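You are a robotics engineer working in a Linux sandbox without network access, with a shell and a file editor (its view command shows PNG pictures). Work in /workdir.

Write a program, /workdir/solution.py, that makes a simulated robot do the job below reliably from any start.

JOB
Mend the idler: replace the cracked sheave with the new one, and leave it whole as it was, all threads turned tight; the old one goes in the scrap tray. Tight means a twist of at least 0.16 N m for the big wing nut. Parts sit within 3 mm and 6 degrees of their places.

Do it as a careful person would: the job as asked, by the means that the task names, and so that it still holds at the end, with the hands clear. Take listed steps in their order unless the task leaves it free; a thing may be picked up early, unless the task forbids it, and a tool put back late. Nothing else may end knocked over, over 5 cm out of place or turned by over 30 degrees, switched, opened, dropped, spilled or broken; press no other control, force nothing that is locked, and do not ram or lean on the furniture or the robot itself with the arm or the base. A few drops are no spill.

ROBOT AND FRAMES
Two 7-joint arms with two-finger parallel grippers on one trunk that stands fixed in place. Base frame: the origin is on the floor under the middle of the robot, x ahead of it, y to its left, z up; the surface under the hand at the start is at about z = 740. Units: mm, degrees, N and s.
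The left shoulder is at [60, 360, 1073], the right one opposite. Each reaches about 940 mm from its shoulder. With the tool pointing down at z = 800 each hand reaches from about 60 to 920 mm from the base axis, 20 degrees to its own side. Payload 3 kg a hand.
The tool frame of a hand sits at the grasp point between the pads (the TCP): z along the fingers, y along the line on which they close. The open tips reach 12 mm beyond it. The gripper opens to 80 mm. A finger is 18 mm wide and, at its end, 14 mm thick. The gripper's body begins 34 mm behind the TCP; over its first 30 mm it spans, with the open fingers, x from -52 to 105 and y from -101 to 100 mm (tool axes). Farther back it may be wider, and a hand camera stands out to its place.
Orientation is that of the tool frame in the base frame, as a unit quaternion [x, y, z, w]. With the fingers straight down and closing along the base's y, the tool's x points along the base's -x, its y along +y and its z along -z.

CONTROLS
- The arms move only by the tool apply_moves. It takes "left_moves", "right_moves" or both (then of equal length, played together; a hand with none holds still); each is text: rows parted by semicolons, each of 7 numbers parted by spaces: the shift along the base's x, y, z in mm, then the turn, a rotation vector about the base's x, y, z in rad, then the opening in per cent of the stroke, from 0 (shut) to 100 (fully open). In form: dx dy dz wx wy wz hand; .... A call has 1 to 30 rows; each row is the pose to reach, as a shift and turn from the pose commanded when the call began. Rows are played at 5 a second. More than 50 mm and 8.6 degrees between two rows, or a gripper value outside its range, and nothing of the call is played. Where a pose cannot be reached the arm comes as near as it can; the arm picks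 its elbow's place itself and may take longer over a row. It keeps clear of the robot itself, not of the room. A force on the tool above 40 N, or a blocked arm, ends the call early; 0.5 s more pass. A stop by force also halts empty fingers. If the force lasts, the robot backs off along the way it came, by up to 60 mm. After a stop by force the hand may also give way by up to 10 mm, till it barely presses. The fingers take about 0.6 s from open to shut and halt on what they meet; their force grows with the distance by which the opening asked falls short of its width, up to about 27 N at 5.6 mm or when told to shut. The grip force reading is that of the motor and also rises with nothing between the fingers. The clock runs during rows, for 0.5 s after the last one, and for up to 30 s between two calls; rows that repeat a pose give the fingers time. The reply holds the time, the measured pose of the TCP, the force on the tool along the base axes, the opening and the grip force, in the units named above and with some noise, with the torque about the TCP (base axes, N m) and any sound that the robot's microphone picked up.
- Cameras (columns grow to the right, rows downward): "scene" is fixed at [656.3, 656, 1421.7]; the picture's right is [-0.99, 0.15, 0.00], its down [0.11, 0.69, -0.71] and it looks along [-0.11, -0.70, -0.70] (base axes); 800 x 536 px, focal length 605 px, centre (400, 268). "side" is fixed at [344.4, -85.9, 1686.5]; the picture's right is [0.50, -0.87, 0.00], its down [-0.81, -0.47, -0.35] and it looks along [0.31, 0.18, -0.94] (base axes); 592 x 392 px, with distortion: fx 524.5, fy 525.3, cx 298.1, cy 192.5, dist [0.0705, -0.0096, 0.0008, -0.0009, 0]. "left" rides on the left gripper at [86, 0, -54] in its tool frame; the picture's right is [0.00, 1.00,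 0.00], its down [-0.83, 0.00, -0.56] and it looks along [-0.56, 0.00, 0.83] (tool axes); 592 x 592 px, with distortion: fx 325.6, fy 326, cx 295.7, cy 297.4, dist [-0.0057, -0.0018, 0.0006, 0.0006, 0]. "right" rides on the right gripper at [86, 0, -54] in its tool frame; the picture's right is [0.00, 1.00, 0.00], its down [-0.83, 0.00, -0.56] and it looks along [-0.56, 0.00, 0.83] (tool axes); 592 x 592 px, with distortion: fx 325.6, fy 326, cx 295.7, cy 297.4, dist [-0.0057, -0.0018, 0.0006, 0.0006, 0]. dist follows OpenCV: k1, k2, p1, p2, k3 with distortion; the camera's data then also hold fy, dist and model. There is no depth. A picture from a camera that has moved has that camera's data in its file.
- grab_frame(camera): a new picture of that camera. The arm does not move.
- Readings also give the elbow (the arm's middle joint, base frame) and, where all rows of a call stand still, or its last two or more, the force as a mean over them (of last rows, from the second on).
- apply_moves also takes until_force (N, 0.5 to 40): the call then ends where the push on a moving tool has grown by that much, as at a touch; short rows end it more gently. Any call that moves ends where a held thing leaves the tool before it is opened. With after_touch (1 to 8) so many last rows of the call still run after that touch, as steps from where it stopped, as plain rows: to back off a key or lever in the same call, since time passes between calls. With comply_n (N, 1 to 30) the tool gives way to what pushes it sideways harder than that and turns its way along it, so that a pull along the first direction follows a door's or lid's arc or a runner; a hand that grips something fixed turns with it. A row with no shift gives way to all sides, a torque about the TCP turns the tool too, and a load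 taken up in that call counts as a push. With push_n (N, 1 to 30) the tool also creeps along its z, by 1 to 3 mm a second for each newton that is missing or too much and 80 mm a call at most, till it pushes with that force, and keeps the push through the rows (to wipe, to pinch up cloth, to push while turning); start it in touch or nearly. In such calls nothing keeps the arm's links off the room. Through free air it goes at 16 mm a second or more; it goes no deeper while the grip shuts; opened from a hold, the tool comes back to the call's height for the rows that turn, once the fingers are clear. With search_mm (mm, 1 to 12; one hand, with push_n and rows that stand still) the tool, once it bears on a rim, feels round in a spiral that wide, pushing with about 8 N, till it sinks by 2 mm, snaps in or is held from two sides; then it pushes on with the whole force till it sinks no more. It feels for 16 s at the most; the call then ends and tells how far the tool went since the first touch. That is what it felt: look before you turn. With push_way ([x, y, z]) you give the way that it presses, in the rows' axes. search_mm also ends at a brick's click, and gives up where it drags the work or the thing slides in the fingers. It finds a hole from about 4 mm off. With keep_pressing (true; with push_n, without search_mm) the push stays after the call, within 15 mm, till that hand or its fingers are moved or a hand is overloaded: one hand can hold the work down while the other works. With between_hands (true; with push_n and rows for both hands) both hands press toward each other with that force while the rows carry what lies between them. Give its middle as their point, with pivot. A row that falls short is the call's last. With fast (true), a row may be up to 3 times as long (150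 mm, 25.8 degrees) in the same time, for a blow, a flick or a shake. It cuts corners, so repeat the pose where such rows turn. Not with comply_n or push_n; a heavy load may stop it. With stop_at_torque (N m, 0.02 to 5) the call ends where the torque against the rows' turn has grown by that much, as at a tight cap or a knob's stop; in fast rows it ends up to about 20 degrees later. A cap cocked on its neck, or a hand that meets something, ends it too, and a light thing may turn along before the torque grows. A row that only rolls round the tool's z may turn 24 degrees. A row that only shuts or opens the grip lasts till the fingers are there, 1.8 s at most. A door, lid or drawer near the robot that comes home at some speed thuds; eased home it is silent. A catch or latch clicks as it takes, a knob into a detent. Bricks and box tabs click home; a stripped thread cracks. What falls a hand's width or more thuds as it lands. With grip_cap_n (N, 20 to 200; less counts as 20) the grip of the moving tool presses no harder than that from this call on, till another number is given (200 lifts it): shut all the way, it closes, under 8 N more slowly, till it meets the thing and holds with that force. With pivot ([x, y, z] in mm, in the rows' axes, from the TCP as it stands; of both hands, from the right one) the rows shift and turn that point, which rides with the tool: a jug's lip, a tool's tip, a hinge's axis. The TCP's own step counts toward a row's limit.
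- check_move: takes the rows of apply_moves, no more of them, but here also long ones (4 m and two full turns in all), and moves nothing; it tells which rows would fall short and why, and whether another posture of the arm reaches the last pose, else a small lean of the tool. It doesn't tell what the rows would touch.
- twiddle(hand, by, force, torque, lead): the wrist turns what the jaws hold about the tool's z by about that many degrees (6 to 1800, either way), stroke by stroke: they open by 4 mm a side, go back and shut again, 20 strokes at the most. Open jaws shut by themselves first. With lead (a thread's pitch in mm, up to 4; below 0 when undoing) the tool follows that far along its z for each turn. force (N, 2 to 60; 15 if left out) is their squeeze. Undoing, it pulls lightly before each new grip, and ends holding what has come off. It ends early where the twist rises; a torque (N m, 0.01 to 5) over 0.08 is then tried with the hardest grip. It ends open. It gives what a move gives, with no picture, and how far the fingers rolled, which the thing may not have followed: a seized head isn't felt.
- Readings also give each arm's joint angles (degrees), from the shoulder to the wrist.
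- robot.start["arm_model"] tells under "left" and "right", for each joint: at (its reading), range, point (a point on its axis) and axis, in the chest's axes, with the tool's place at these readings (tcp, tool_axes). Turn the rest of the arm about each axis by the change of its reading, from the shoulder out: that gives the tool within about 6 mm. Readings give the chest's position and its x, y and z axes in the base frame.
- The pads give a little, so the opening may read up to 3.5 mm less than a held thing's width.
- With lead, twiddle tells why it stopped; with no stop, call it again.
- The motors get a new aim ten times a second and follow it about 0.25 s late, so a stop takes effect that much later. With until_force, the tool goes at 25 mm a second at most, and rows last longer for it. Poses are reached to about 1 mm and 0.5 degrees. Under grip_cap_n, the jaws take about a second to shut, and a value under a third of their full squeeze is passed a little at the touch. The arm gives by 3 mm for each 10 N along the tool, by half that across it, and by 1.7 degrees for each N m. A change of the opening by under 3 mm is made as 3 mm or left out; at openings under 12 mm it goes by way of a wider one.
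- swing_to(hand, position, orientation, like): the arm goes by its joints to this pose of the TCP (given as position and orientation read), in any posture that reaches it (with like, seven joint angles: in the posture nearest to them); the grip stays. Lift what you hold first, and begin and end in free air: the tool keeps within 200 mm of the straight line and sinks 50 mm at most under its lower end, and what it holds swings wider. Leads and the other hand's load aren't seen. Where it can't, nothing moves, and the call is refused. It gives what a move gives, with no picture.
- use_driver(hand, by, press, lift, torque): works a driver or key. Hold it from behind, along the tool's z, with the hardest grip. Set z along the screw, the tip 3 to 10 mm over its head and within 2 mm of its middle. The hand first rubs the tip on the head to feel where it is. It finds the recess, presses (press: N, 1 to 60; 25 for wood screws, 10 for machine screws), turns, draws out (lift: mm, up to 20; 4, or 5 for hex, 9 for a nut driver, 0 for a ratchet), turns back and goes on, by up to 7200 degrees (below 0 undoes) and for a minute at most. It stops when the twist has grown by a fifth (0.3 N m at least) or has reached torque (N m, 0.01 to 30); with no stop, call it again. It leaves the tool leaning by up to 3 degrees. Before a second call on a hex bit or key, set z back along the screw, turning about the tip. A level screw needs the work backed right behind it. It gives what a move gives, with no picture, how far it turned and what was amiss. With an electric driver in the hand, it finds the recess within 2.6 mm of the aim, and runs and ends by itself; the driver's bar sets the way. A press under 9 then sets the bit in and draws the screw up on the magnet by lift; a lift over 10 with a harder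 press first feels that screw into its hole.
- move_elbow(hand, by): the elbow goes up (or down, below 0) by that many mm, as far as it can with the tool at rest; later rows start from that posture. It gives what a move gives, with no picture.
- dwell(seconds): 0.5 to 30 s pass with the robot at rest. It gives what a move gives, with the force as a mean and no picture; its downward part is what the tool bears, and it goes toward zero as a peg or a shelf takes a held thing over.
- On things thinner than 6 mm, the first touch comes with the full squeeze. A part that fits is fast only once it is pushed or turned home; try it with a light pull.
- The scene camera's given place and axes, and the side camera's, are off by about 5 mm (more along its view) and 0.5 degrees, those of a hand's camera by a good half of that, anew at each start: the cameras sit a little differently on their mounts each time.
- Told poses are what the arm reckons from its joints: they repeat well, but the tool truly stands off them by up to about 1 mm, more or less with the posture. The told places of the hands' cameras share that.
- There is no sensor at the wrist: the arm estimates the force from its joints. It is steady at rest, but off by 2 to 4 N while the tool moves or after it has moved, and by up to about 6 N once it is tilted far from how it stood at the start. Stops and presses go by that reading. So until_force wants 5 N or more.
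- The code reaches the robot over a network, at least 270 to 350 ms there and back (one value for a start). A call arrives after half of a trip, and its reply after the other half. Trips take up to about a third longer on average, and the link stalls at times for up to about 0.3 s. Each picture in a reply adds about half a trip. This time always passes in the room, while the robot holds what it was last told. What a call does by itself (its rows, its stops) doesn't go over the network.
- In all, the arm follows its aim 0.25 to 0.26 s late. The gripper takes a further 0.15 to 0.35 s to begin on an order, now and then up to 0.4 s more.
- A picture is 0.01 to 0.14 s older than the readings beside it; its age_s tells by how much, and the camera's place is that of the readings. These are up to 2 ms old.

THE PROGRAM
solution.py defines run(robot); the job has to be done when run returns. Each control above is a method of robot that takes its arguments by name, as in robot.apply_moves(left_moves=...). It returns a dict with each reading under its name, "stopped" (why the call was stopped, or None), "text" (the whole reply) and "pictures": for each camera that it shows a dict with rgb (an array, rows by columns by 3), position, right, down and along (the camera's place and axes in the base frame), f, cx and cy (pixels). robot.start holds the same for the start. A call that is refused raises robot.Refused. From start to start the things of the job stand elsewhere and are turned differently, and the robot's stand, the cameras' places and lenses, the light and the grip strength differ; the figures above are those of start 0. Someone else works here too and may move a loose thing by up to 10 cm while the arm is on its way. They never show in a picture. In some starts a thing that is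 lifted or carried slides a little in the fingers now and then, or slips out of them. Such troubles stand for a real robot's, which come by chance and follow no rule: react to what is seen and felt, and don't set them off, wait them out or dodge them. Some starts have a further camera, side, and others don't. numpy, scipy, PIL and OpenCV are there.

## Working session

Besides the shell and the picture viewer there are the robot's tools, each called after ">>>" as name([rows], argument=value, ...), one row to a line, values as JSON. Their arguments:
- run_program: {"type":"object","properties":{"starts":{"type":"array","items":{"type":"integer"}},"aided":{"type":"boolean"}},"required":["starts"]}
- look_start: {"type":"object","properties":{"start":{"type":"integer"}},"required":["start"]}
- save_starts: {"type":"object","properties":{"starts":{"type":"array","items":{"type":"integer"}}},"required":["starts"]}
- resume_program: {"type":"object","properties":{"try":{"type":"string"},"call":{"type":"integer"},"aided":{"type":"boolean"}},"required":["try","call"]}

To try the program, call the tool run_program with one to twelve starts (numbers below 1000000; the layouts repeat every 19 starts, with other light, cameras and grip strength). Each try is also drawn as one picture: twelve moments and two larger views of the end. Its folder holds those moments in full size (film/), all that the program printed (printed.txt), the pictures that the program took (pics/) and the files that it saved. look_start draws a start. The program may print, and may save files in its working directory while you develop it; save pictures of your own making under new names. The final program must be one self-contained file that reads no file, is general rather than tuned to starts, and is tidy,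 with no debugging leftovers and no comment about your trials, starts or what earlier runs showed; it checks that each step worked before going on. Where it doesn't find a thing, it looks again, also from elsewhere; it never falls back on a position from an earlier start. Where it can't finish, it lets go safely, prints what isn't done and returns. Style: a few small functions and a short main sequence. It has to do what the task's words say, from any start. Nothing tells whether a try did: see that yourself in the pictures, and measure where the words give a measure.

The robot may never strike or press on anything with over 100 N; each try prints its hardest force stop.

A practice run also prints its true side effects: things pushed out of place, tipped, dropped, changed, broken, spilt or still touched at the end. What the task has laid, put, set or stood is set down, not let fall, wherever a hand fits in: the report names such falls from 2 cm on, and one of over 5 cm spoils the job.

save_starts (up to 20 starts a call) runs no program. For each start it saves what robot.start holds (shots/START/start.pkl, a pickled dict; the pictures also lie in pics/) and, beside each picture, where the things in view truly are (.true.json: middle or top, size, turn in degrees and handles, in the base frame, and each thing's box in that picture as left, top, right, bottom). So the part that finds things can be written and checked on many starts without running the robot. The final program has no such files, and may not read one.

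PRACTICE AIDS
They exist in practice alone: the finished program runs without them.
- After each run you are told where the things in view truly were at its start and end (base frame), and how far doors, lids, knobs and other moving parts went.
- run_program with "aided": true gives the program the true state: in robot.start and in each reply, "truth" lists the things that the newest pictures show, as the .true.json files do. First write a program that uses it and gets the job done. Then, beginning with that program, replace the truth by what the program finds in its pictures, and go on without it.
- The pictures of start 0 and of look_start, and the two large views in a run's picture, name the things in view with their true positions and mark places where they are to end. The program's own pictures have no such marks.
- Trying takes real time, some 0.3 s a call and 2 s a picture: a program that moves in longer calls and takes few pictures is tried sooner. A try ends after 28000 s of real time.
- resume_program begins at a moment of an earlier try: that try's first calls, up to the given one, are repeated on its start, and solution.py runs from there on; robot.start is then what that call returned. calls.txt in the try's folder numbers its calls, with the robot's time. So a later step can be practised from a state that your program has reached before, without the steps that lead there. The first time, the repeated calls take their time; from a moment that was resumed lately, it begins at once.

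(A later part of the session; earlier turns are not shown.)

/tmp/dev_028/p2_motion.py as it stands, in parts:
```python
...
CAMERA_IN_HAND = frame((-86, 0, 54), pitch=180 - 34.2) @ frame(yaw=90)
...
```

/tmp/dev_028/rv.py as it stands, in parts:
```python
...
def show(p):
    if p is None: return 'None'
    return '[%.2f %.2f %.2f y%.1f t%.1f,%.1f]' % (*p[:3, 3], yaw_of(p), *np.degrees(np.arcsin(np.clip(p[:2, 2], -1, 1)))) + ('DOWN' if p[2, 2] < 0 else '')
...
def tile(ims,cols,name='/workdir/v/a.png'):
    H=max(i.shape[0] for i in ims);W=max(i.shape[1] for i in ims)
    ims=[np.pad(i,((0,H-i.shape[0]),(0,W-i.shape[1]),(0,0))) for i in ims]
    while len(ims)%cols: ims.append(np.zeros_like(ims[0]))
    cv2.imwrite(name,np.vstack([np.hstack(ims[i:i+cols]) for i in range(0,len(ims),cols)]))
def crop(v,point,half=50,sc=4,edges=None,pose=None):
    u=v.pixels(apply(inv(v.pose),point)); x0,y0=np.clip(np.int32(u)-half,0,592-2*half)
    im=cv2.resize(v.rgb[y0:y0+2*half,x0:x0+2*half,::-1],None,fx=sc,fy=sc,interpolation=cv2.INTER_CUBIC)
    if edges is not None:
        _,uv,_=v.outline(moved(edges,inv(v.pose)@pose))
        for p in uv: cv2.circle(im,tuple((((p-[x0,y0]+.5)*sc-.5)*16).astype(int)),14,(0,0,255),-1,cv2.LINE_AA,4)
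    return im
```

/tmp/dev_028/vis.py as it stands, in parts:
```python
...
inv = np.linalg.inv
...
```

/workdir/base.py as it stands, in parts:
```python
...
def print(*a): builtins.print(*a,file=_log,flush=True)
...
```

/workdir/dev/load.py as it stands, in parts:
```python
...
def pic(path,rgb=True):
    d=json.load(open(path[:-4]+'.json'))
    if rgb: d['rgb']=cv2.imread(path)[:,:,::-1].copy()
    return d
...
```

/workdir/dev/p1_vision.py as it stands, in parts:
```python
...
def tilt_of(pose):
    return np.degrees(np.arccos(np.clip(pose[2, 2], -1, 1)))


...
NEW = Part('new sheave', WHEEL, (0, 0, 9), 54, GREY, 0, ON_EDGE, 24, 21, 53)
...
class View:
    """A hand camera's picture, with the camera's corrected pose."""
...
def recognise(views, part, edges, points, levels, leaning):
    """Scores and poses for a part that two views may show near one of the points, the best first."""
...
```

>>> run_program(starts=[50,51,52,53,54,55,56,90001,314159,424242,654321,999983])

```text
start 50: the program ran to its end; ended at 777 s after 631 calls; force stops 0; side effects: none; picture: runs/031_start50/film.png
truly, at the start (base frame, mm): idler foot middle [740.0, 93.0, 778.0], turned -139.0 degrees; sheave middle [746.0, -114.0, 759.0], turned -13.0 degrees; idler spacer middle [757.0, 108.0, 787.0], turned -139.0 degrees; yellow cable guard middle [738.0, 91.0, 796.0], turned -139.0 degrees; big wing nut middle [757.0, 108.0, 811.0], turned -139.0 degrees; cracked sheave middle [757.0, 108.0, 773.0], turned -139.0 degrees; scrap tray top [642.0, 388.0, 744.0], turned -93.0 degrees; sheave board middle [690.0, -96.0, 748.0], turned -66.0 degrees; scrap tray middle [642.0, 388.0, 755.0], turned -93.0 degrees
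truly, at the end (base frame, mm): idler foot middle [740.0, 94.0, 778.0], turned -139.0 degrees; brass thrust ring middle [756.0, 109.0, 761.0], turned -139.0 degrees; sheave middle [752.0, -107.0, 759.0], turned -21.0 degrees; idler spacer middle [701.0, 245.0, 745.0], turned -137.0 degrees; yellow cable guard middle [605.0, 15.0, 744.0], turned -139.0 degrees; big wing nut middle [614.0, 184.0, 751.0], turned 165.0 degrees; cracked sheave middle [641.0, 389.0, 753.0], turned -142.0 degrees; scrap tray top [642.0, 388.0, 744.0], turned -93.0 degrees; scrap tray middle [642.0, 388.0, 755.0], turned -93.0 degrees
in
fit the new sheave: the right hand fell short; trying again
fit the new sheave: the right hand fell short; trying again
fit the new sheave: the right hand fell short; trying again
fit the new sheave: the right hand fell short; trying again
fit the new sheave: the right hand fell short; trying again
fit the new sheave: the right hand fell short; trying again
fit the new sheave: the new sheave is not where it was; trying again
fit the new sheave: the new sheave is not where it was; trying again
fit the new sheave: the right hand fell short; trying again
fit the new sheave: the right hand fell short; trying again
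fit the new sheave: the right hand fell short; trying again
fit the new sheave: the new sheave is not where it was; trying again
fit the new sheave: the right hand fell short; trying again
fit the new sheave: the new sheave is not where it was; trying again
fit the new sheave: the new sheave is not where it was; trying again
fit the new sheave: the new sheave is not where it was; trying again
fit the new sheave: the new sheave is not where it was; trying again
fit the new sheave: the new sheave is not where it was; trying again
fit the new sheave: the right hand fell short; trying again
fit the new sheave: the right hand fell short; trying again
fit the new sheave: the right hand fell short; trying again
fit the new sheave: the right hand fell short; trying again
fit the new sheave: the new sheave is not where it was; trying again
fit the new sheave: the new sheave is not where it was; trying again
fit the new sheave: the right hand fell short; trying again
fit the new sheave: the new sheave is not where it was; trying again
fit the new sheave: the new sheave is not where it was; trying again
fit the new sheave: the new sheave is not where it was; trying again
fit the new sheave: the new sheave is not where it was; trying again
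fit the new sheave: the right hand fell short; trying again
fit the new sheave: the right hand fell short; trying again
fit the new sheave: the right hand fell short; trying again
fit the new sheave: the right hand fell short; trying again
fit the new sheave: the right hand fell short; trying again
fit the new sheave: the new sheave is not where it was; trying again
fit the new sheave: the right hand fell short; trying again
Stopped, as it took too many attempts to fit the new sheave. Not done: fit the new sheave, fit the spacer, fit the cable guard, fit the wing nut, tighten the wing nut, check the scrap tray, stand back.

start 51: the program ran to its end; ended at 704 s after 336 calls; force stops 0; side effects: none; picture: runs/031_start51/film.png
truly, at the start (base frame, mm): idler foot middle [704.0, -6.0, 778.0], turned -117.0 degrees; sheave middle [667.0, -231.0, 759.0], turned -51.0 degrees; idler spacer middle [714.0, 13.0, 787.0], turned -117.0 degrees; yellow cable guard middle [702.0, -9.0, 796.0], turned -117.0 degrees; big wing nut middle [714.0, 13.0, 811.0], turned -117.0 degrees; cracked sheave middle [714.0, 13.0, 773.0], turned -117.0 degrees; scrap tray top [650.0, 255.0, 744.0], turned -90.0 degrees; scrap tray middle [650.0, 255.0, 755.0], turned -90.0 degrees; sheave board middle [709.0, -209.0, 748.0], turned -128.0 degrees; idler leaflet middle [865.0, 98.0, 885.0], turned -89.0 degrees
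truly, at the end (base frame, mm): idler foot middle [704.0, -6.0, 778.0], turned -118.0 degrees; sheave middle [714.0, 13.0, 773.0], turned -53.0 degrees; idler spacer middle [714.0, 13.0, 787.0], turned -60.0 degrees; yellow cable guard middle [703.0, -10.0, 796.0], turned -117.0 degrees; big wing nut middle [714.0, 13.0, 811.0], turned -135.0 degrees; cracked sheave middle [650.0, 255.0, 753.0], turned -118.0 degrees; scrap tray top [650.0, 255.0, 744.0], turned -90.0 degrees; scrap tray middle [650.0, 255.0, 755.0], turned -90.0 degrees; duster middle [724.0, 629.0, 760.0], its own corners [[654.0, 543.0, 741.0], [752.0, 586.0, 741.0], [819.0, 748.0, 758.0], [701.0, 562.0, 798.0]], 27% lying open; sheave board middle [709.0, -209.0, 748.0], turned -128.0 degrees
The wing nut bears a twist of 0.70 N m.
The idler is mended.

start 52: the program ran to its end; ended at 683 s after 297 calls; force stops 0; side effects: none; picture: runs/031_start52/film.png
truly, at the start (base frame, mm): idler foot middle [710.0, 15.0, 778.0], turned -103.0 degrees; sheave middle [689.0, -229.0, 749.0], turned -65.0 degrees; idler spacer middle [715.0, 37.0, 787.0], turned -103.0 degrees; yellow cable guard middle [710.0, 12.0, 796.0], turned -103.0 degrees; big wing nut middle [715.0, 37.0, 811.0], turned -103.0 degrees; cracked sheave middle [715.0, 37.0, 773.0], turned -103.0 degrees; scrap tray top [650.0, 255.0, 744.0], turned -90.0 degrees; sheave board middle [660.0, -153.0, 748.0], turned -70.0 degrees; scrap tray middle [650.0, 255.0, 755.0], turned -90.0 degrees; idler leaflet middle [865.0, 64.0, 885.0], turned -89.0 degrees
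truly, at the end (base frame, mm): idler foot middle [710.0, 15.0, 778.0], turned -103.0 degrees; sheave middle [716.0, 37.0, 773.0], turned -4.0 degrees; idler spacer middle [716.0, 37.0, 787.0], turned -98.0 degrees; yellow cable guard middle [710.0, 13.0, 796.0], turned -103.0 degrees; big wing nut middle [715.0, 37.0, 811.0], turned 44.0 degrees; cracked sheave middle [649.0, 254.0, 753.0], turned -113.0 degrees; scrap tray top [650.0, 255.0, 744.0], turned -90.0 degrees; scrap tray middle [650.0, 255.0, 755.0], turned -90.0 degrees; sheave board middle [660.0, -153.0, 748.0], turned -70.0 degrees
The wing nut bears a twist of 0.69 N m.
The idler is mended.

start 53: the program ran to its end; ended at 709 s after 320 calls; force stops 0; side effects: none; picture: runs/031_start53/film.png
truly, at the start (base frame, mm): idler foot middle [662.0, 124.0, 778.0], turned -128.0 degrees; sheave middle [630.0, -47.0, 759.0], turned -119.0 degrees; yellow cable guard middle [660.0, 121.0, 796.0], turned -128.0 degrees; big wing nut middle [675.0, 141.0, 811.0], turned -128.0 degrees; cracked sheave middle [675.0, 141.0, 773.0], turned -128.0 degrees; scrap tray top [650.0, 355.0, 744.0], turned -90.0 degrees; sheave board middle [664.0, -80.0, 748.0], turned -92.0 degrees; scrap tray middle [650.0, 355.0, 755.0], turned -90.0 degrees; idler leaflet middle [864.0, 133.0, 885.0], turned -87.0 degrees
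truly, at the end (base frame, mm): idler foot middle [661.0, 124.0, 778.0], turned -128.0 degrees; sheave middle [675.0, 141.0, 773.0], turned -119.0 degrees; yellow cable guard middle [660.0, 122.0, 796.0], turned -128.0 degrees; big wing nut middle [675.0, 142.0, 811.0], turned 45.0 degrees; cracked sheave middle [650.0, 355.0, 753.0], turned -128.0 degrees; scrap tray top [650.0, 355.0, 744.0], turned -90.0 degrees; scrap tray middle [650.0, 355.0, 755.0], turned -90.0 degrees
The wing nut bears a twist of 0.55 N m.
The idler is mended.

start 54: the program ran to its end; ended at 866 s after 445 calls; force stops 0; side effects: none; picture: runs/031_start54/film.png
truly, at the start (base frame, mm): idler foot middle [604.0, -12.0, 778.0], turned -70.0 degrees; sheave middle [780.0, -194.0, 749.0], turned 39.0 degrees; idler spacer middle [596.0, 9.0, 787.0], turned -70.0 degrees; yellow cable guard middle [605.0, -14.0, 796.0], turned -70.0 degrees; big wing nut middle [596.0, 9.0, 811.0], turned -70.0 degrees; cracked sheave middle [596.0, 9.0, 773.0], turned -70.0 degrees; scrap tray top [700.0, 255.0, 744.0], turned -90.0 degrees; sheave board middle [673.0, -185.0, 748.0], turned -68.0 degrees; scrap tray middle [700.0, 255.0, 755.0], turned -90.0 degrees; idler leaflet middle [925.0, 81.0, 885.0], turned -89.0 degrees
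truly, at the end (base frame, mm): idler foot middle [603.0, -11.0, 778.0], turned -69.0 degrees; sheave middle [595.0, 9.0, 773.0], turned 29.0 degrees; yellow cable guard middle [604.0, -14.0, 796.0], turned -69.0 degrees; big wing nut middle [595.0, 9.0, 811.0], turned 108.0 degrees; cracked sheave middle [699.0, 254.0, 753.0], turned -59.0 degrees; scrap tray top [700.0, 255.0, 744.0], turned -90.0 degrees; scrap tray middle [700.0, 255.0, 755.0], turned -90.0 degrees; sheave board middle [673.0, -185.0, 748.0], turned -68.0 degrees
take off the cable guard: the cable guard slipped; trying again
take off the cable guard: the cable guard had to be drawn clear first; trying again
take off the cable guard: the cable guard had to be drawn clear first; trying again
take off the cable guard: the cable guard had to be drawn clear first; trying again
take off the cable guard: the cable guard had to be drawn clear first; trying again
take off the cable guard: the cable guard had to be drawn clear first; trying again
take off the cable guard: the cable guard had to be drawn clear first; trying again
take off the cable guard: the cable guard had to be drawn clear first; trying again
fit the cable guard: the cable guard slipped; trying again
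fit the wing nut: the wing nut slipped; trying again
The wing nut bears a twist of 0.59 N m.
The idler is mended.

start 55: the program ran to its end; ended at 722 s after 316 calls; force stops 0; side effects: none; picture: runs/031_start55/film.png
truly, at the start (base frame, mm): idler foot middle [622.0, -26.0, 778.0], turned -83.0 degrees; sheave middle [760.0, -219.0, 759.0], turned -16.0 degrees; yellow cable guard middle [622.0, -29.0, 796.0], turned -83.0 degrees; big wing nut middle [619.0, -4.0, 811.0], turned -83.0 degrees; cracked sheave middle [619.0, -4.0, 773.0], turned -83.0 degrees; scrap tray top [700.0, 255.0, 744.0], turned -90.0 degrees; scrap tray middle [700.0, 255.0, 755.0], turned -90.0 degrees; idler leaflet middle [922.0, 108.0, 885.0], turned -92.0 degrees; sheave board middle [712.0, -201.0, 748.0], turned -92.0 degrees
truly, at the end (base frame, mm): idler foot middle [622.0, -26.0, 778.0], turned -83.0 degrees; sheave middle [619.0, -3.0, 773.0], turned -36.0 degrees; yellow cable guard middle [623.0, -28.0, 796.0], turned -83.0 degrees; big wing nut middle [619.0, -4.0, 811.0], turned 83.0 degrees; cracked sheave middle [699.0, 254.0, 753.0], turned -63.0 degrees; scrap tray top [700.0, 255.0, 744.0], turned -90.0 degrees; scrap tray middle [700.0, 255.0, 755.0], turned -90.0 degrees; sheave board middle [712.0, -201.0, 748.0], turned -92.0 degrees
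The wing nut bears a twist of 0.89 N m.
The idler is mended.

start 56: the program ran to its end; ended at 687 s after 334 calls; force stops 0; side effects: none; picture: runs/031_start56/film.png
truly, at the start (base frame, mm): idler foot middle [731.0, -68.0, 778.0], turned -93.0 degrees; sheave middle [690.0, -248.0, 757.0], turned 131.0 degrees; yellow cable guard middle [731.0, -71.0, 796.0], turned -93.0 degrees; big wing nut middle [732.0, -46.0, 811.0], turned -93.0 degrees; cracked sheave middle [732.0, -46.0, 773.0], turned -93.0 degrees; scrap tray top [700.0, 155.0, 744.0], turned -90.0 degrees; scrap tray middle [700.0, 155.0, 755.0], turned -90.0 degrees; sheave board middle [716.0, -315.0, 748.0], turned -104.0 degrees; idler leaflet middle [918.0, -53.0, 885.0], turned -93.0 degrees
truly, at the end (base frame, mm): idler foot middle [731.0, -68.0, 778.0], turned -93.0 degrees; sheave middle [732.0, -45.0, 773.0], turned 149.0 degrees; idler spacer middle [732.0, -46.0, 787.0], turned -90.0 degrees; yellow cable guard middle [732.0, -70.0, 796.0], turned -93.0 degrees; big wing nut middle [732.0, -46.0, 811.0], turned -71.0 degrees; cracked sheave middle [699.0, 155.0, 753.0], turned -113.0 degrees; scrap tray top [700.0, 155.0, 744.0], turned -90.0 degrees; sheave board middle [716.0, -315.0, 748.0], turned -104.0 degrees; duster middle [774.0, 529.0, 760.0], its own corners [[704.0, 443.0, 741.0], [802.0, 486.0, 741.0], [869.0, 648.0, 758.0], [751.0, 462.0, 798.0]], 27% lying open
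fit the wing nut: the wing nut is not where it was; trying again
The wing nut bears a twist of 0.78 N m.
The idler is mended.

start 90001: the program ran to its end; ended at 724 s after 339 calls; force stops 0; side effects: none; picture: runs/031_start90001/film.png
truly, at the start (base frame, mm): idler foot middle [622.0, -26.0, 778.0], turned -83.0 degrees; sheave middle [760.0, -219.0, 759.0], turned -16.0 degrees; idler spacer middle [619.0, -4.0, 787.0], turned -83.0 degrees; yellow cable guard middle [622.0, -29.0, 796.0], turned -83.0 degrees; big wing nut middle [619.0, -4.0, 811.0], turned -83.0 degrees; cracked sheave middle [619.0, -4.0, 773.0], turned -83.0 degrees; scrap tray top [700.0, 255.0, 744.0], turned -90.0 degrees; scrap tray middle [700.0, 255.0, 755.0], turned -90.0 degrees; idler leaflet middle [922.0, 108.0, 885.0], turned -92.0 degrees; sheave board middle [712.0, -201.0, 748.0], turned -92.0 degrees
truly, at the end (base frame, mm): idler foot middle [621.0, -26.0, 778.0], turned -82.0 degrees; sheave middle [618.0, -3.0, 773.0], turned -52.0 degrees; yellow cable guard middle [621.0, -28.0, 796.0], turned -82.0 degrees; big wing nut middle [618.0, -4.0, 811.0], turned 91.0 degrees; cracked sheave middle [700.0, 255.0, 753.0], turned -63.0 degrees; scrap tray top [700.0, 255.0, 744.0], turned -90.0 degrees; scrap tray middle [700.0, 255.0, 755.0], turned -90.0 degrees; sheave board middle [712.0, -201.0, 748.0], turned -92.0 degrees
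fit the new sheave: the new sheave slipped; trying again
fit the spacer: the spacer is not where it was; trying again
The wing nut bears a twist of 0.78 N m.
The idler is mended.

start 314159: the program ran to its end; ended at 691 s after 337 calls; force stops 0; side effects: none; picture: runs/031_start314159/film.png
truly, at the start (base frame, mm): idler foot middle [704.0, -6.0, 778.0], turned -117.0 degrees; sheave middle [667.0, -231.0, 759.0], turned -51.0 degrees; idler spacer middle [714.0, 13.0, 787.0], turned -117.0 degrees; yellow cable guard middle [702.0, -9.0, 796.0], turned -117.0 degrees; big wing nut middle [714.0, 13.0, 811.0], turned -117.0 degrees; cracked sheave middle [714.0, 13.0, 773.0], turned -117.0 degrees; scrap tray top [650.0, 255.0, 744.0], turned -90.0 degrees; sheave board middle [709.0, -209.0, 748.0], turned -128.0 degrees; scrap tray middle [650.0, 255.0, 755.0], turned -90.0 degrees; idler leaflet middle [865.0, 98.0, 885.0], turned -89.0 degrees
truly, at the end (base frame, mm): idler foot middle [703.0, -6.0, 778.0], turned -117.0 degrees; sheave middle [713.0, 14.0, 773.0], turned -51.0 degrees; yellow cable guard middle [703.0, -9.0, 796.0], turned -117.0 degrees; big wing nut middle [713.0, 14.0, 811.0], turned -137.0 degrees; cracked sheave middle [649.0, 255.0, 753.0], turned -122.0 degrees; scrap tray top [650.0, 255.0, 744.0], turned -90.0 degrees; scrap tray middle [650.0, 255.0, 755.0], turned -90.0 degrees; duster middle [724.0, 629.0, 760.0], its own corners [[654.0, 543.0, 741.0], [752.0, 586.0, 741.0], [819.0, 748.0, 758.0], [701.0, 562.0, 798.0]], 27% lying open; sheave board middle [709.0, -209.0, 748.0], turned -128.0 degrees
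The wing nut bears a twist of 0.64 N m.
The idler is mended.

start 424242: the program ran to its end; ended at 682 s after 316 calls; force stops 0; side effects: none; picture: runs/031_start424242/film.png
truly, at the start (base frame, mm): idler foot middle [749.0, 75.0, 778.0], turned -127.0 degrees; sheave middle [691.0, -136.0, 759.0], turned -124.0 degrees; idler spacer middle [762.0, 93.0, 787.0], turned -127.0 degrees; yellow cable guard middle [747.0, 73.0, 796.0], turned -127.0 degrees; big wing nut middle [762.0, 93.0, 811.0], turned -127.0 degrees; cracked sheave middle [762.0, 93.0, 773.0], turned -127.0 degrees; scrap tray top [700.0, 305.0, 744.0], turned -90.0 degrees; scrap tray middle [700.0, 305.0, 755.0], turned -90.0 degrees; sheave board middle [680.0, -178.0, 748.0], turned -53.0 degrees
truly, at the end (base frame, mm): idler foot middle [748.0, 75.0, 778.0], turned -127.0 degrees; sheave middle [762.0, 93.0, 773.0], turned -129.0 degrees; yellow cable guard middle [746.0, 73.0, 796.0], turned -127.0 degrees; big wing nut middle [762.0, 93.0, 811.0], turned 23.0 degrees; cracked sheave middle [699.0, 305.0, 753.0], turned -128.0 degrees; scrap tray top [700.0, 305.0, 744.0], turned -90.0 degrees; scrap tray middle [700.0, 305.0, 755.0], turned -90.0 degrees; sheave board middle [680.0, -178.0, 748.0], turned -53.0 degrees
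The wing nut bears a twist of 0.87 N m.
The idler is mended.

start 654321: the program ran to its end; ended at 1107 s after 489 calls; force stops 0; side effects: none; picture: runs/031_start654321/film.png
truly, at the start (base frame, mm): idler foot middle [731.0, -68.0, 778.0], turned -93.0 degrees; sheave middle [690.0, -248.0, 757.0], turned 131.0 degrees; idler spacer middle [732.0, -46.0, 787.0], turned -93.0 degrees; yellow cable guard middle [731.0, -71.0, 796.0], turned -93.0 degrees; big wing nut middle [732.0, -46.0, 811.0], turned -93.0 degrees; cracked sheave middle [732.0, -46.0, 773.0], turned -93.0 degrees; scrap tray top [700.0, 155.0, 744.0], turned -90.0 degrees; sheave board middle [716.0, -315.0, 748.0], turned -104.0 degrees; scrap tray middle [700.0, 155.0, 755.0], turned -90.0 degrees; idler leaflet middle [918.0, -53.0, 885.0], turned -93.0 degrees
truly, at the end (base frame, mm): idler foot middle [731.0, -67.0, 778.0], turned -93.0 degrees; sheave middle [731.0, -46.0, 773.0], turned 150.0 degrees; idler spacer middle [732.0, -45.0, 787.0], turned -91.0 degrees; yellow cable guard middle [730.0, -70.0, 796.0], turned -93.0 degrees; big wing nut middle [731.0, -45.0, 811.0], turned 84.0 degrees; cracked sheave middle [698.0, 155.0, 753.0], turned -113.0 degrees; scrap tray top [700.0, 155.0, 744.0], turned -90.0 degrees; sheave board middle [716.0, -315.0, 748.0], turned -104.0 degrees; duster middle [774.0, 529.0, 760.0], its own corners [[704.0, 443.0, 741.0], [802.0, 486.0, 741.0], [869.0, 648.0, 758.0], [751.0, 462.0, 798.0]], 27% lying open
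The wing nut bears a twist of 0.78 N m.
The idler is mended.

start 999983: the program ran to its end; ended at 767 s after 381 calls; force stops 0; side effects: none; picture: runs/031_start999983/film.png
truly, at the start (base frame, mm): idler foot middle [704.0, -6.0, 778.0], turned -117.0 degrees; sheave middle [667.0, -231.0, 759.0], turned -51.0 degrees; idler spacer middle [714.0, 13.0, 787.0], turned -117.0 degrees; yellow cable guard middle [702.0, -9.0, 796.0], turned -117.0 degrees; big wing nut middle [714.0, 13.0, 811.0], turned -117.0 degrees; cracked sheave middle [714.0, 13.0, 773.0], turned -117.0 degrees; scrap tray top [650.0, 255.0, 744.0], turned -90.0 degrees; scrap tray middle [650.0, 255.0, 755.0], turned -90.0 degrees; idler leaflet middle [865.0, 98.0, 885.0], turned -89.0 degrees; sheave board middle [709.0, -209.0, 748.0], turned -128.0 degrees
truly, at the end (base frame, mm): idler foot middle [703.0, -5.0, 778.0], turned -117.0 degrees; sheave middle [714.0, 14.0, 773.0], turned -53.0 degrees; yellow cable guard middle [702.0, -8.0, 796.0], turned -117.0 degrees; big wing nut middle [713.0, 14.0, 811.0], turned -105.0 degrees; cracked sheave middle [650.0, 255.0, 753.0], turned -118.0 degrees; scrap tray top [650.0, 255.0, 744.0], turned -90.0 degrees; scrap tray middle [650.0, 255.0, 755.0], turned -90.0 degrees; duster middle [724.0, 629.0, 760.0], its own corners [[654.0, 543.0, 741.0], [752.0, 586.0, 741.0], [819.0, 748.0, 758.0], [701.0, 562.0, 798.0]], 27% lying open; sheave board middle [710.0, -209.0, 748.0], turned -128.0 degrees
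fit the new sheave: the new sheave slipped; trying again
fit the wing nut: the wing nut is not where it was; trying again
The wing nut bears a twist of 0.74 N m.
The idler is mended.
```

```bash
cd /workdir && ls runs/031_start50 && head -8 runs/031_start50/printed.txt && sed -n '128,175p' runs/031_start50/calls.txt | cut -c1-200
```

```text
calls.txt
film
film.png
pics
printed.txt
solution.py
scrap the cracked sheave: the cracked sheave slipped; trying again
fit the new sheave: the new sheave slipped; trying again
fit the new sheave: the right hand fell short; trying again
fit the new sheave: the right hand fell short; trying again
fit the new sheave: the right hand fell short; trying again
fit the new sheave: the right hand fell short; trying again
fit the new sheave: the right hand fell short; trying again
fit the new sheave: the right hand fell short; trying again
128 276.2 s apply_moves
129 278.4 s apply_moves
130 278.7 s grab_frame
131 280.4 s apply_moves
132 280.7 s grab_frame
133 284.6 s apply_moves
134 284.9 s grab_frame
135 286.6 s apply_moves
136 286.9 s grab_frame
137 289.7 s check_move
138 291.7 s apply_moves
139 292.1 s grab_frame
140 293.3 s apply_moves
141 295.8 s apply_moves
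142 297.6 s apply_moves
143 299.9 s apply_moves
144 302.3 s apply_moves
145 302.6 s grab_frame
146 303.1 s check_move
147 304.7 s apply_moves
148 308.0 s apply_moves
149 310.2 s apply_moves
150 311.4 s apply_moves
151 311.7 s grab_frame
152 313.4 s apply_moves
153 313.7 s grab_frame
154 316.2 s apply_moves
155 316.5 s grab_frame
156 319.0 s apply_moves
157 319.3 s grab_frame
158 323.7 s apply_moves
159 324.0 s grab_frame
160 326.5 s apply_moves
161 328.7 s apply_moves
162 329.0 s grab_frame
163 332.6 s apply_moves
164 333.0 s grab_frame
165 335.4 s apply_moves
166 335.8 s grab_frame
167 336.9 s check_move
168 339.3 s apply_moves
169 339.6 s grab_frame
170 340.9 s apply_moves
171 343.3 s apply_moves
172 345.2 s apply_moves
173 347.1 s apply_moves
174 348.4 s apply_moves
175 350.2 s apply_moves
```

View /workdir/runs/031_start50/film.png

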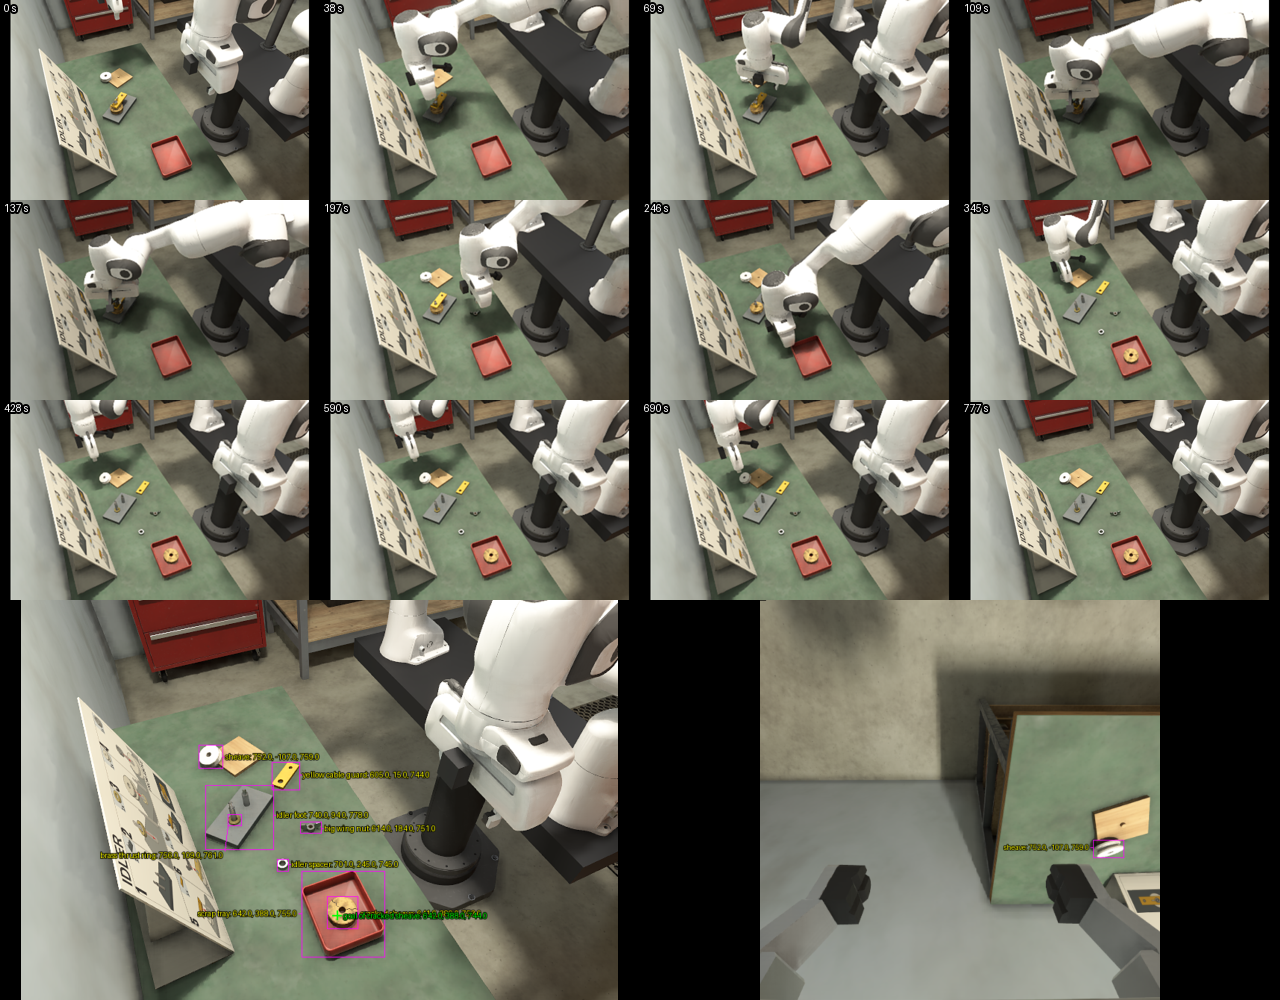

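```bash
cd /workdir && export PYTHONPATH=$PYTHONPATH:/workdir/dev && cat > /tmp/a.py <<'E'
from rv import *
d='/workdir/runs/031_start50'
files=sorted((f for f in glob.glob(d+'/pics/*.png') if not f.split('/')[-1].startswith('000')),key=lambda f:int(f.split('/')[-1].split('_')[0]))
print(len(files))
V=[View(pic(f),np.eye(4),72) for f in files[28:56]]
for k,v in enumerate(V,28): print(k,files[k].split('/')[-1],show(v.told@inv(CAMERA_IN_HAND)))
tile([cv2.resize(v.rgb[...,::-1],(400,400)) for v in V[5:17]],4)
E
python3 /tmp/a.py; sed -n '175,200p' runs/031_start50/calls.txt | tr '\n' ';'
```

```text
138
28 150_left.png [764.89 130.28 889.14 y-0.0 t0.1,-0.2]
29 153_left.png [756.53 109.65 830.91 y0.0 t-1.3,-0.3]
30 162_left.png [666.14 347.75 889.78 y-0.2 t-0.3,-0.0]
31 164_left.png [666.59 428.74 890.36 y0.2 t0.2,-0.1]
32 166_left.png [764.53 53.76 889.06 y-0.2 t-0.0,-0.0]
33 168_left.png [765.29 134.40 890.75 y0.2 t-0.1,-0.0]
34 172_left.png [755.76 109.16 829.08 y0.1 t-1.2,0.6]
35 178_left.png [666.98 387.46 862.06 y-3.3 t0.1,-0.1]
36 185_left.png [665.27 348.36 889.44 y0.4 t0.2,-0.5]
37 187_left.png [667.39 428.78 890.74 y-0.3 t-0.1,0.2]
38 189_left.png [666.48 348.38 889.99 y0.3 t0.3,-0.0]
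39 191_left.png [666.08 428.39 889.48 y-0.3 t-0.2,0.0]
40 193_left.png [559.80 230.78 1040.30 y0.3 t-0.0,-0.3]
41 197_right.png [559.25 -229.78 1040.72 y-0.2 t-0.2,-0.3]
42 199_right.png [778.32 -165.44 890.48 y-0.2 t-0.1,-0.1]
43 201_right.png [777.64 -83.94 889.15 y0.3 t-0.0,-0.1]
44 204_right.png [744.21 -114.12 816.90 y-0.2 t-0.3,-0.5]
45 213_right.png [770.08 -153.47 890.32 y-0.2 t-0.1,-0.2]
46 215_right.png [770.60 -73.88 890.81 y0.2 t-0.0,0.2]
47 227_right.png [774.97 -147.42 890.22 y-0.1 t-0.1,-0.1]
48 230_right.png [775.28 -67.01 890.82 y-0.1 t-0.1,0.0]
49 242_right.png [774.66 -146.34 890.55 y0.2 t0.0,-0.3]
50 244_right.png [775.70 -67.51 889.65 y-0.0 t-0.1,0.2]
51 257_right.png [774.85 -147.83 890.81 y0.1 t0.3,0.1]
52 259_right.png [775.65 -66.84 889.41 y0.1 t-0.3,-0.2]
53 271_right.png [774.91 -146.63 889.97 y-0.1 t0.4,0.0]
54 273_right.png [775.93 -66.90 889.90 y-0.1 t-0.1,-0.1]
55 286_right.png [775.14 -146.90 890.25 y-0.0 t-0.0,-0.2]
175 350.2 s apply_moves;176 352.1 s apply_moves;177 352.4 s grab_frame;178 353.9 s apply_moves;179 354.2 s grab_frame;180 355.4 s check_move;181 355.7 s check_move;182 356.0 s check_move;183 356.3 s check_move;184 356.6 s check_move;185 357.0 s check_move;186 357.3 s check_move;187 357.6 s check_move;188 359.7 s apply_moves;189 361.5 s apply_moves;190 363.1 s apply_moves;191 363.4 s grab_frame;192 365.2 s apply_moves;193 365.5 s grab_frame;194 366.8 s check_move;195 367.1 s check_move;196 367.4 s check_move;197 367.7 s check_move;198 368.1 s check_move;199 368.4 s check_move;200 368.6 s check_move;
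```

View /workdir/v/a.png

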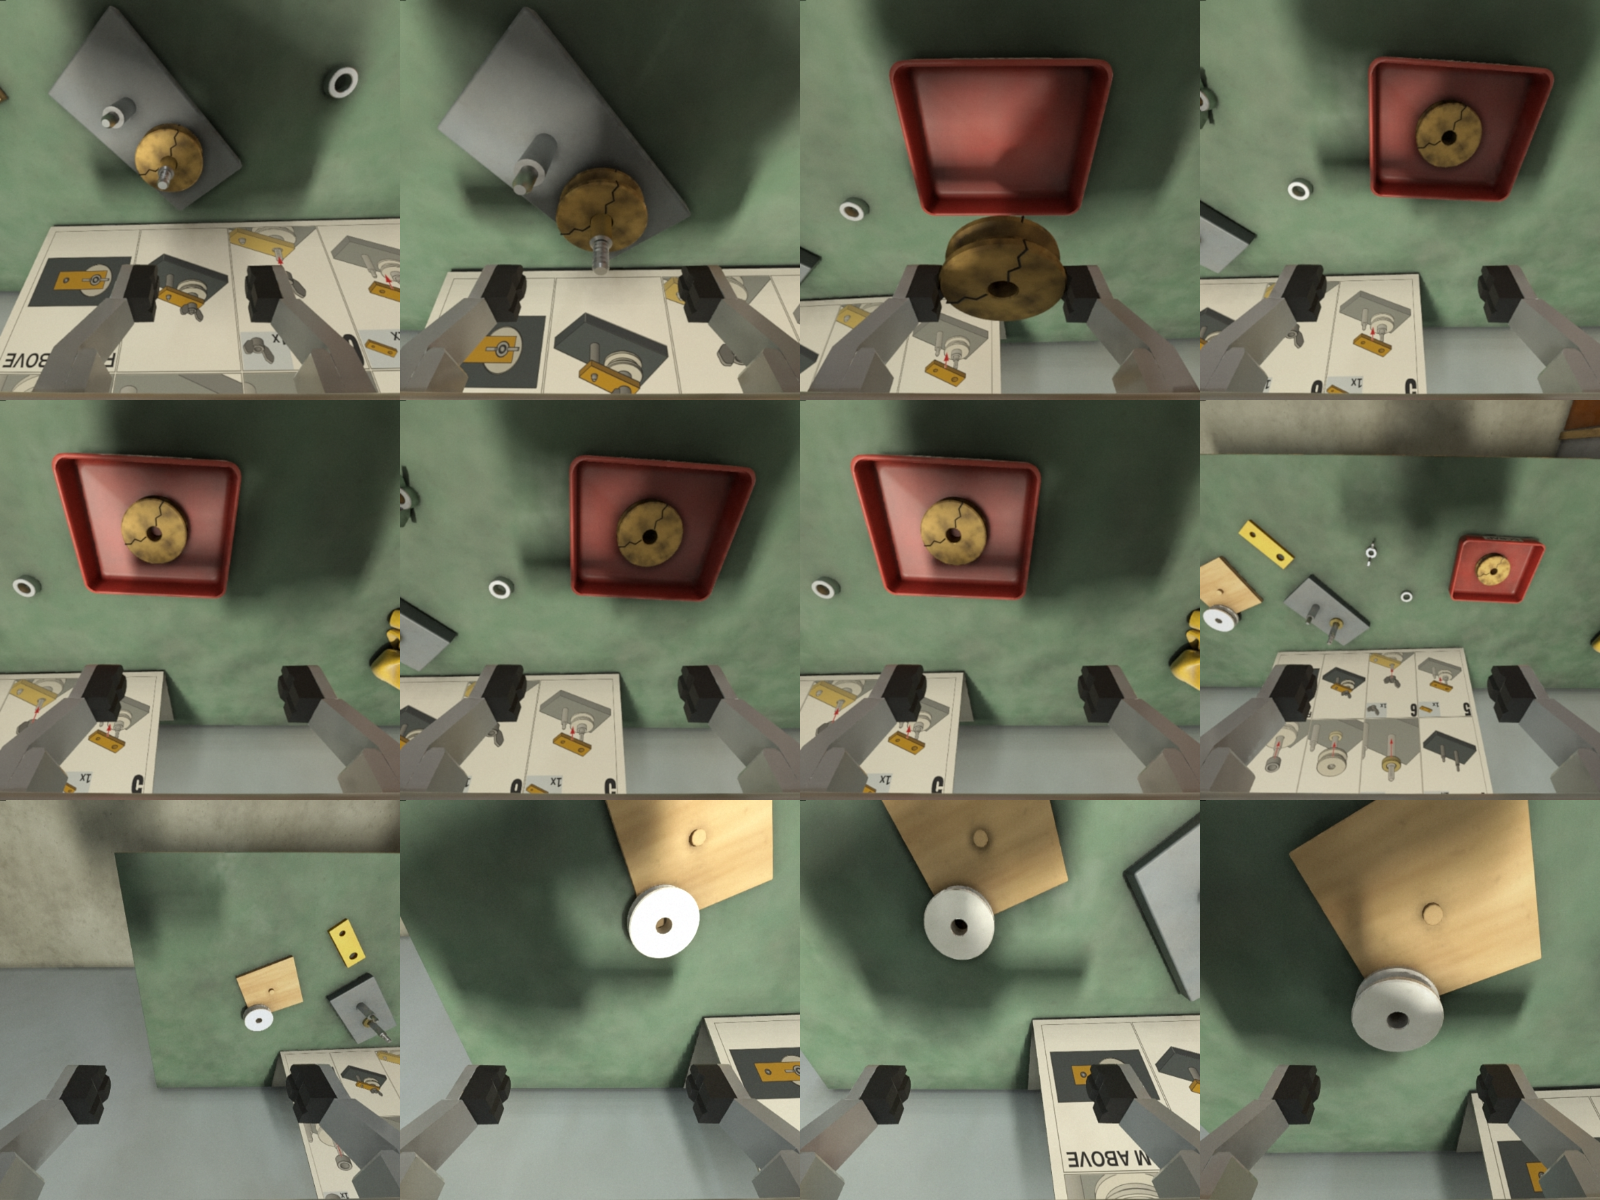

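```bash
cd /workdir && export PYTHONPATH=$PYTHONPATH:/workdir/dev && cat > /tmp/a.py <<'E'
from rv import *
d='/workdir/runs/031_start50'
files=sorted((f for f in glob.glob(d+'/pics/*.png') if not f.split('/')[-1].startswith('000')),key=lambda f:int(f.split('/')[-1].split('_')[0]))
V=[View(pic(f),np.eye(4),72) for f in files[45:47]]
res=recognise(V,NEW,NEW.edges,[np.array([752,-107,759.])],(0,16),False)
for s,p in res[:3]: print('%.2f'%s,show(p),tilt_of(p))
for k in range(56,75):
    v=View(pic(files[k]),np.eye(4),72); h=v.told@inv(CAMERA_IN_HAND)
    if h[2,3]<880: print(k,show(h)); last=v
tile([crop(v,np.array([752,-107,759.]),100,3,NEW.edges,res[0][1]) for v in V]+[last.rgb[...,::-1]],3)
E
python3 /tmp/a.py; echo; cat runs/031_start654321/calls.txt | awk '{if($2-p>12) print p" -> "$0; p=$2}' | head -30
```

```text
0.89 [742.55 -110.02 754.68 y1.6 t20.7,9.5] 22.980810931573377
0.56 [749.18 -108.35 753.19 y-0.7 t-17.3,1.0] 17.360614192796266
0.30 [738.19 -113.70 763.73 y-56.5 t57.6,31.0]DOWN 98.51248608768533
65 [739.52 -105.91 814.11 y0.1 t-11.0,0.4]
68 [740.71 -107.30 813.19 y0.1 t-9.5,0.1]
```

View /workdir/v/a.png

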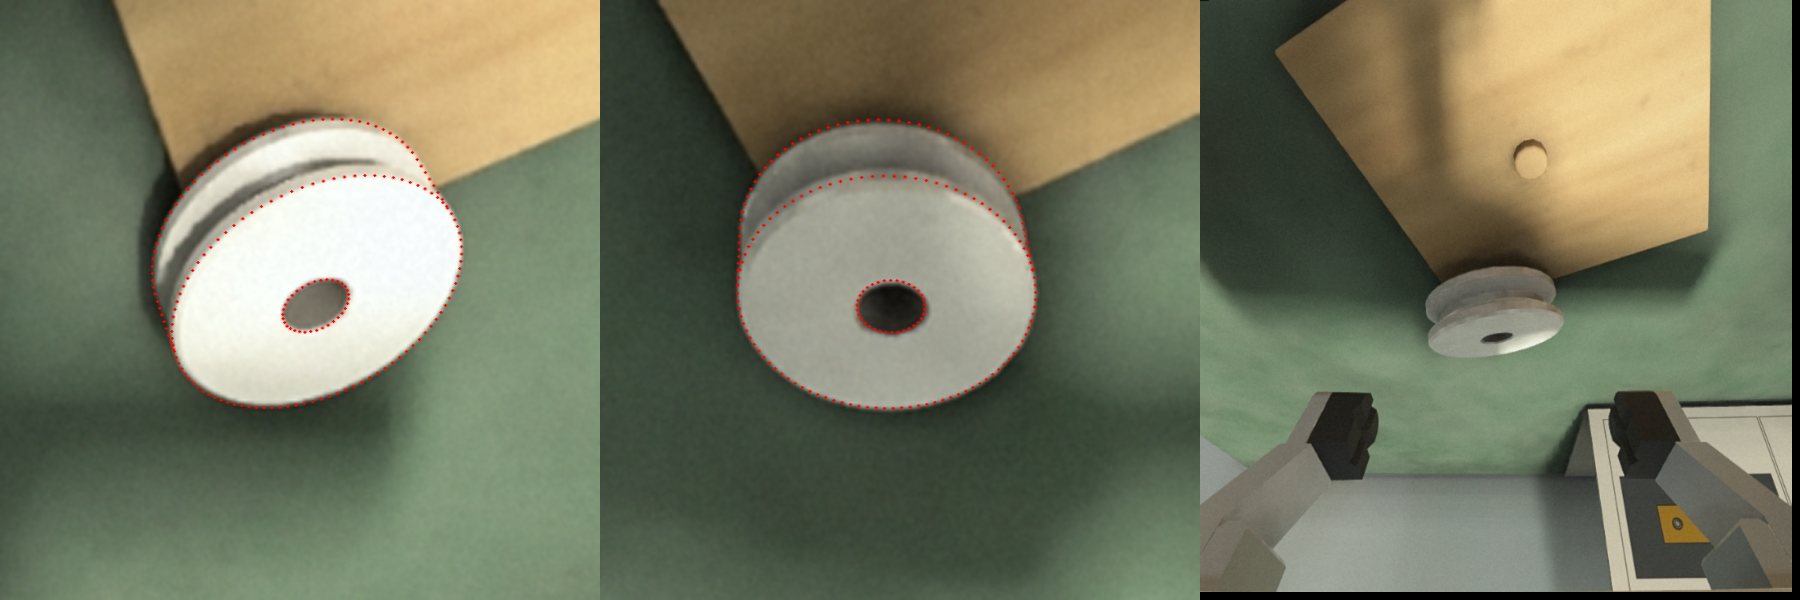

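```bash
cd /workdir && export PYTHONPATH=$PYTHONPATH:/workdir/dev && for s in 654321 56; do awk '{c=($4=="grab_frame")?"P":($4=="check_move")?"c":"."; printf "%s",c} END{print ""}' runs/031_start$s/calls.txt; done; tail -230 runs/031_start654321/calls.txt | awk '{printf "%.1f ",$2-p; p=$2}' | cut -c1-1100; cat > /tmp/a.py <<'E'
from rv import *
d='/workdir/runs/031_start54'
files=sorted((f for f in glob.glob(d+'/pics/*.png') if not f.split('/')[-1].startswith('000')),key=lambda f:int(f.split('/')[-1].split('_')[0]))
tile([cv2.resize(cv2.imread(f)[:420],(395,280)) for f in files[20:40:2]],5)
E
python3 /tmp/a.py
```

```text
.P..P..P.P.P..P.P.P..P.P.P.P..P.P.P.P.P.P.P.......................................c....P.Pc.P....c....P.Pc.P....c.....P.P..P.Pc.P....c.....P.P.P.Pc.P.....Pc....P.P.P.P.P..P.P.Pc.P....c.P.P....P.P.P.Pc.P....c.P.P....P.P.P.Pc.P.....P.P....P.P.P.Pc.P.....P.P........P.P.P.P.P............................................................................................................................................................................................................P.P..P.P.P.P.
.P..P..P.P.P..P.P.P..P.P.P.P..P.P.P.P.P.P.P.....................................c....P.Pc.P....c....P.Pc.P....c.....P.P..P.Pc.P....c.....P.P.P.Pc.P.....Pc....P.P.P.P.P..P.P.Pc.P....c.P.P....P.P.P.Pc.P....c.P.P....P.P.P.Pc.P.....P.P....P.P.P.Pc.P..P.Pc.P.....P.P........P.P.P.P.P...........................................P.P..P.P.P.P.
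514.0 1.0 2.1 2.6 0.4 1.7 0.3 4.1 0.4 1.4 0.4 6.7 0.4 1.5 2.5 1.9 2.6 4.8 1.9 7.4 7.2 4.5 7.3 7.4 6.8 4.3 7.7 6.9 7.7 4.7 5.6 1.7 1.7 1.7 1.6 1.7 1.7 1.7 1.7 1.6 1.7 1.8 1.7 1.6 1.5 2.0 1.7 2.1 1.6 2.1 1.7 1.7 1.6 1.7 2.0 1.7 2.0 1.6 2.0 1.5 1.9 1.7 1.6 1.6 1.7 1.8 1.7 1.6 1.7 1.7 1.6 1.7 1.6 1.7 1.6 1.7 1.7 1.6 8.7 1.7 1.7 1.6 1.7 4.5 1.7 1.6 1.7 1.7 1.7 7.4 8.8 6.1 4.8 7.3 2.1 1.7 1.7 1.7 1.6 1.7 1.7 1.6 1.8 1.6 1.7 1.7 10.9 4.7 4.7 9.6 1.7 1.7 1.7 1.7 1.7 1.6 1.7 1.7 1.6 1.7 1.7 1.6 1.8 1.7 1.6 1.8 1.6 1.7 5.1 1.7 1.7 1.7 1.7 1.7 1.6 1.8 1.7 1.6 1.6 1.7 1.6 1.7 1.6 1.8 1.7 1.7 1.7 1.7 1.6 1.6 1.7 1.7 1.6 1.7 1.7 1.7 1.7 1.7 1.7 1.7 1.6 1.7 4.7 1.8 1.7 1.6 9.0 8.5 6.9 5.1 8.9 5.7 1.7 1.7 1.6 1.7 1.7 1.7 1.7 8.5 1.5 4.5 7.6 7.6 9.5 5.6 1.7 1.6 1.7 1.7 1.6 1.9 1.7 1.6 5.0 1.7 1.5 2.0 1.7 2.0 1.8 2.1 1.6 1.7 1.7 2.2 1.8 2.1 1.7 2.0 1.7 2.0 1.6 2.1 1.7 2.0 2.0 0.4 1.7 0.4 6.6 3.1 0.3 1.7 0.4 2.5 0.4 2.2 0.4 4.6 
```

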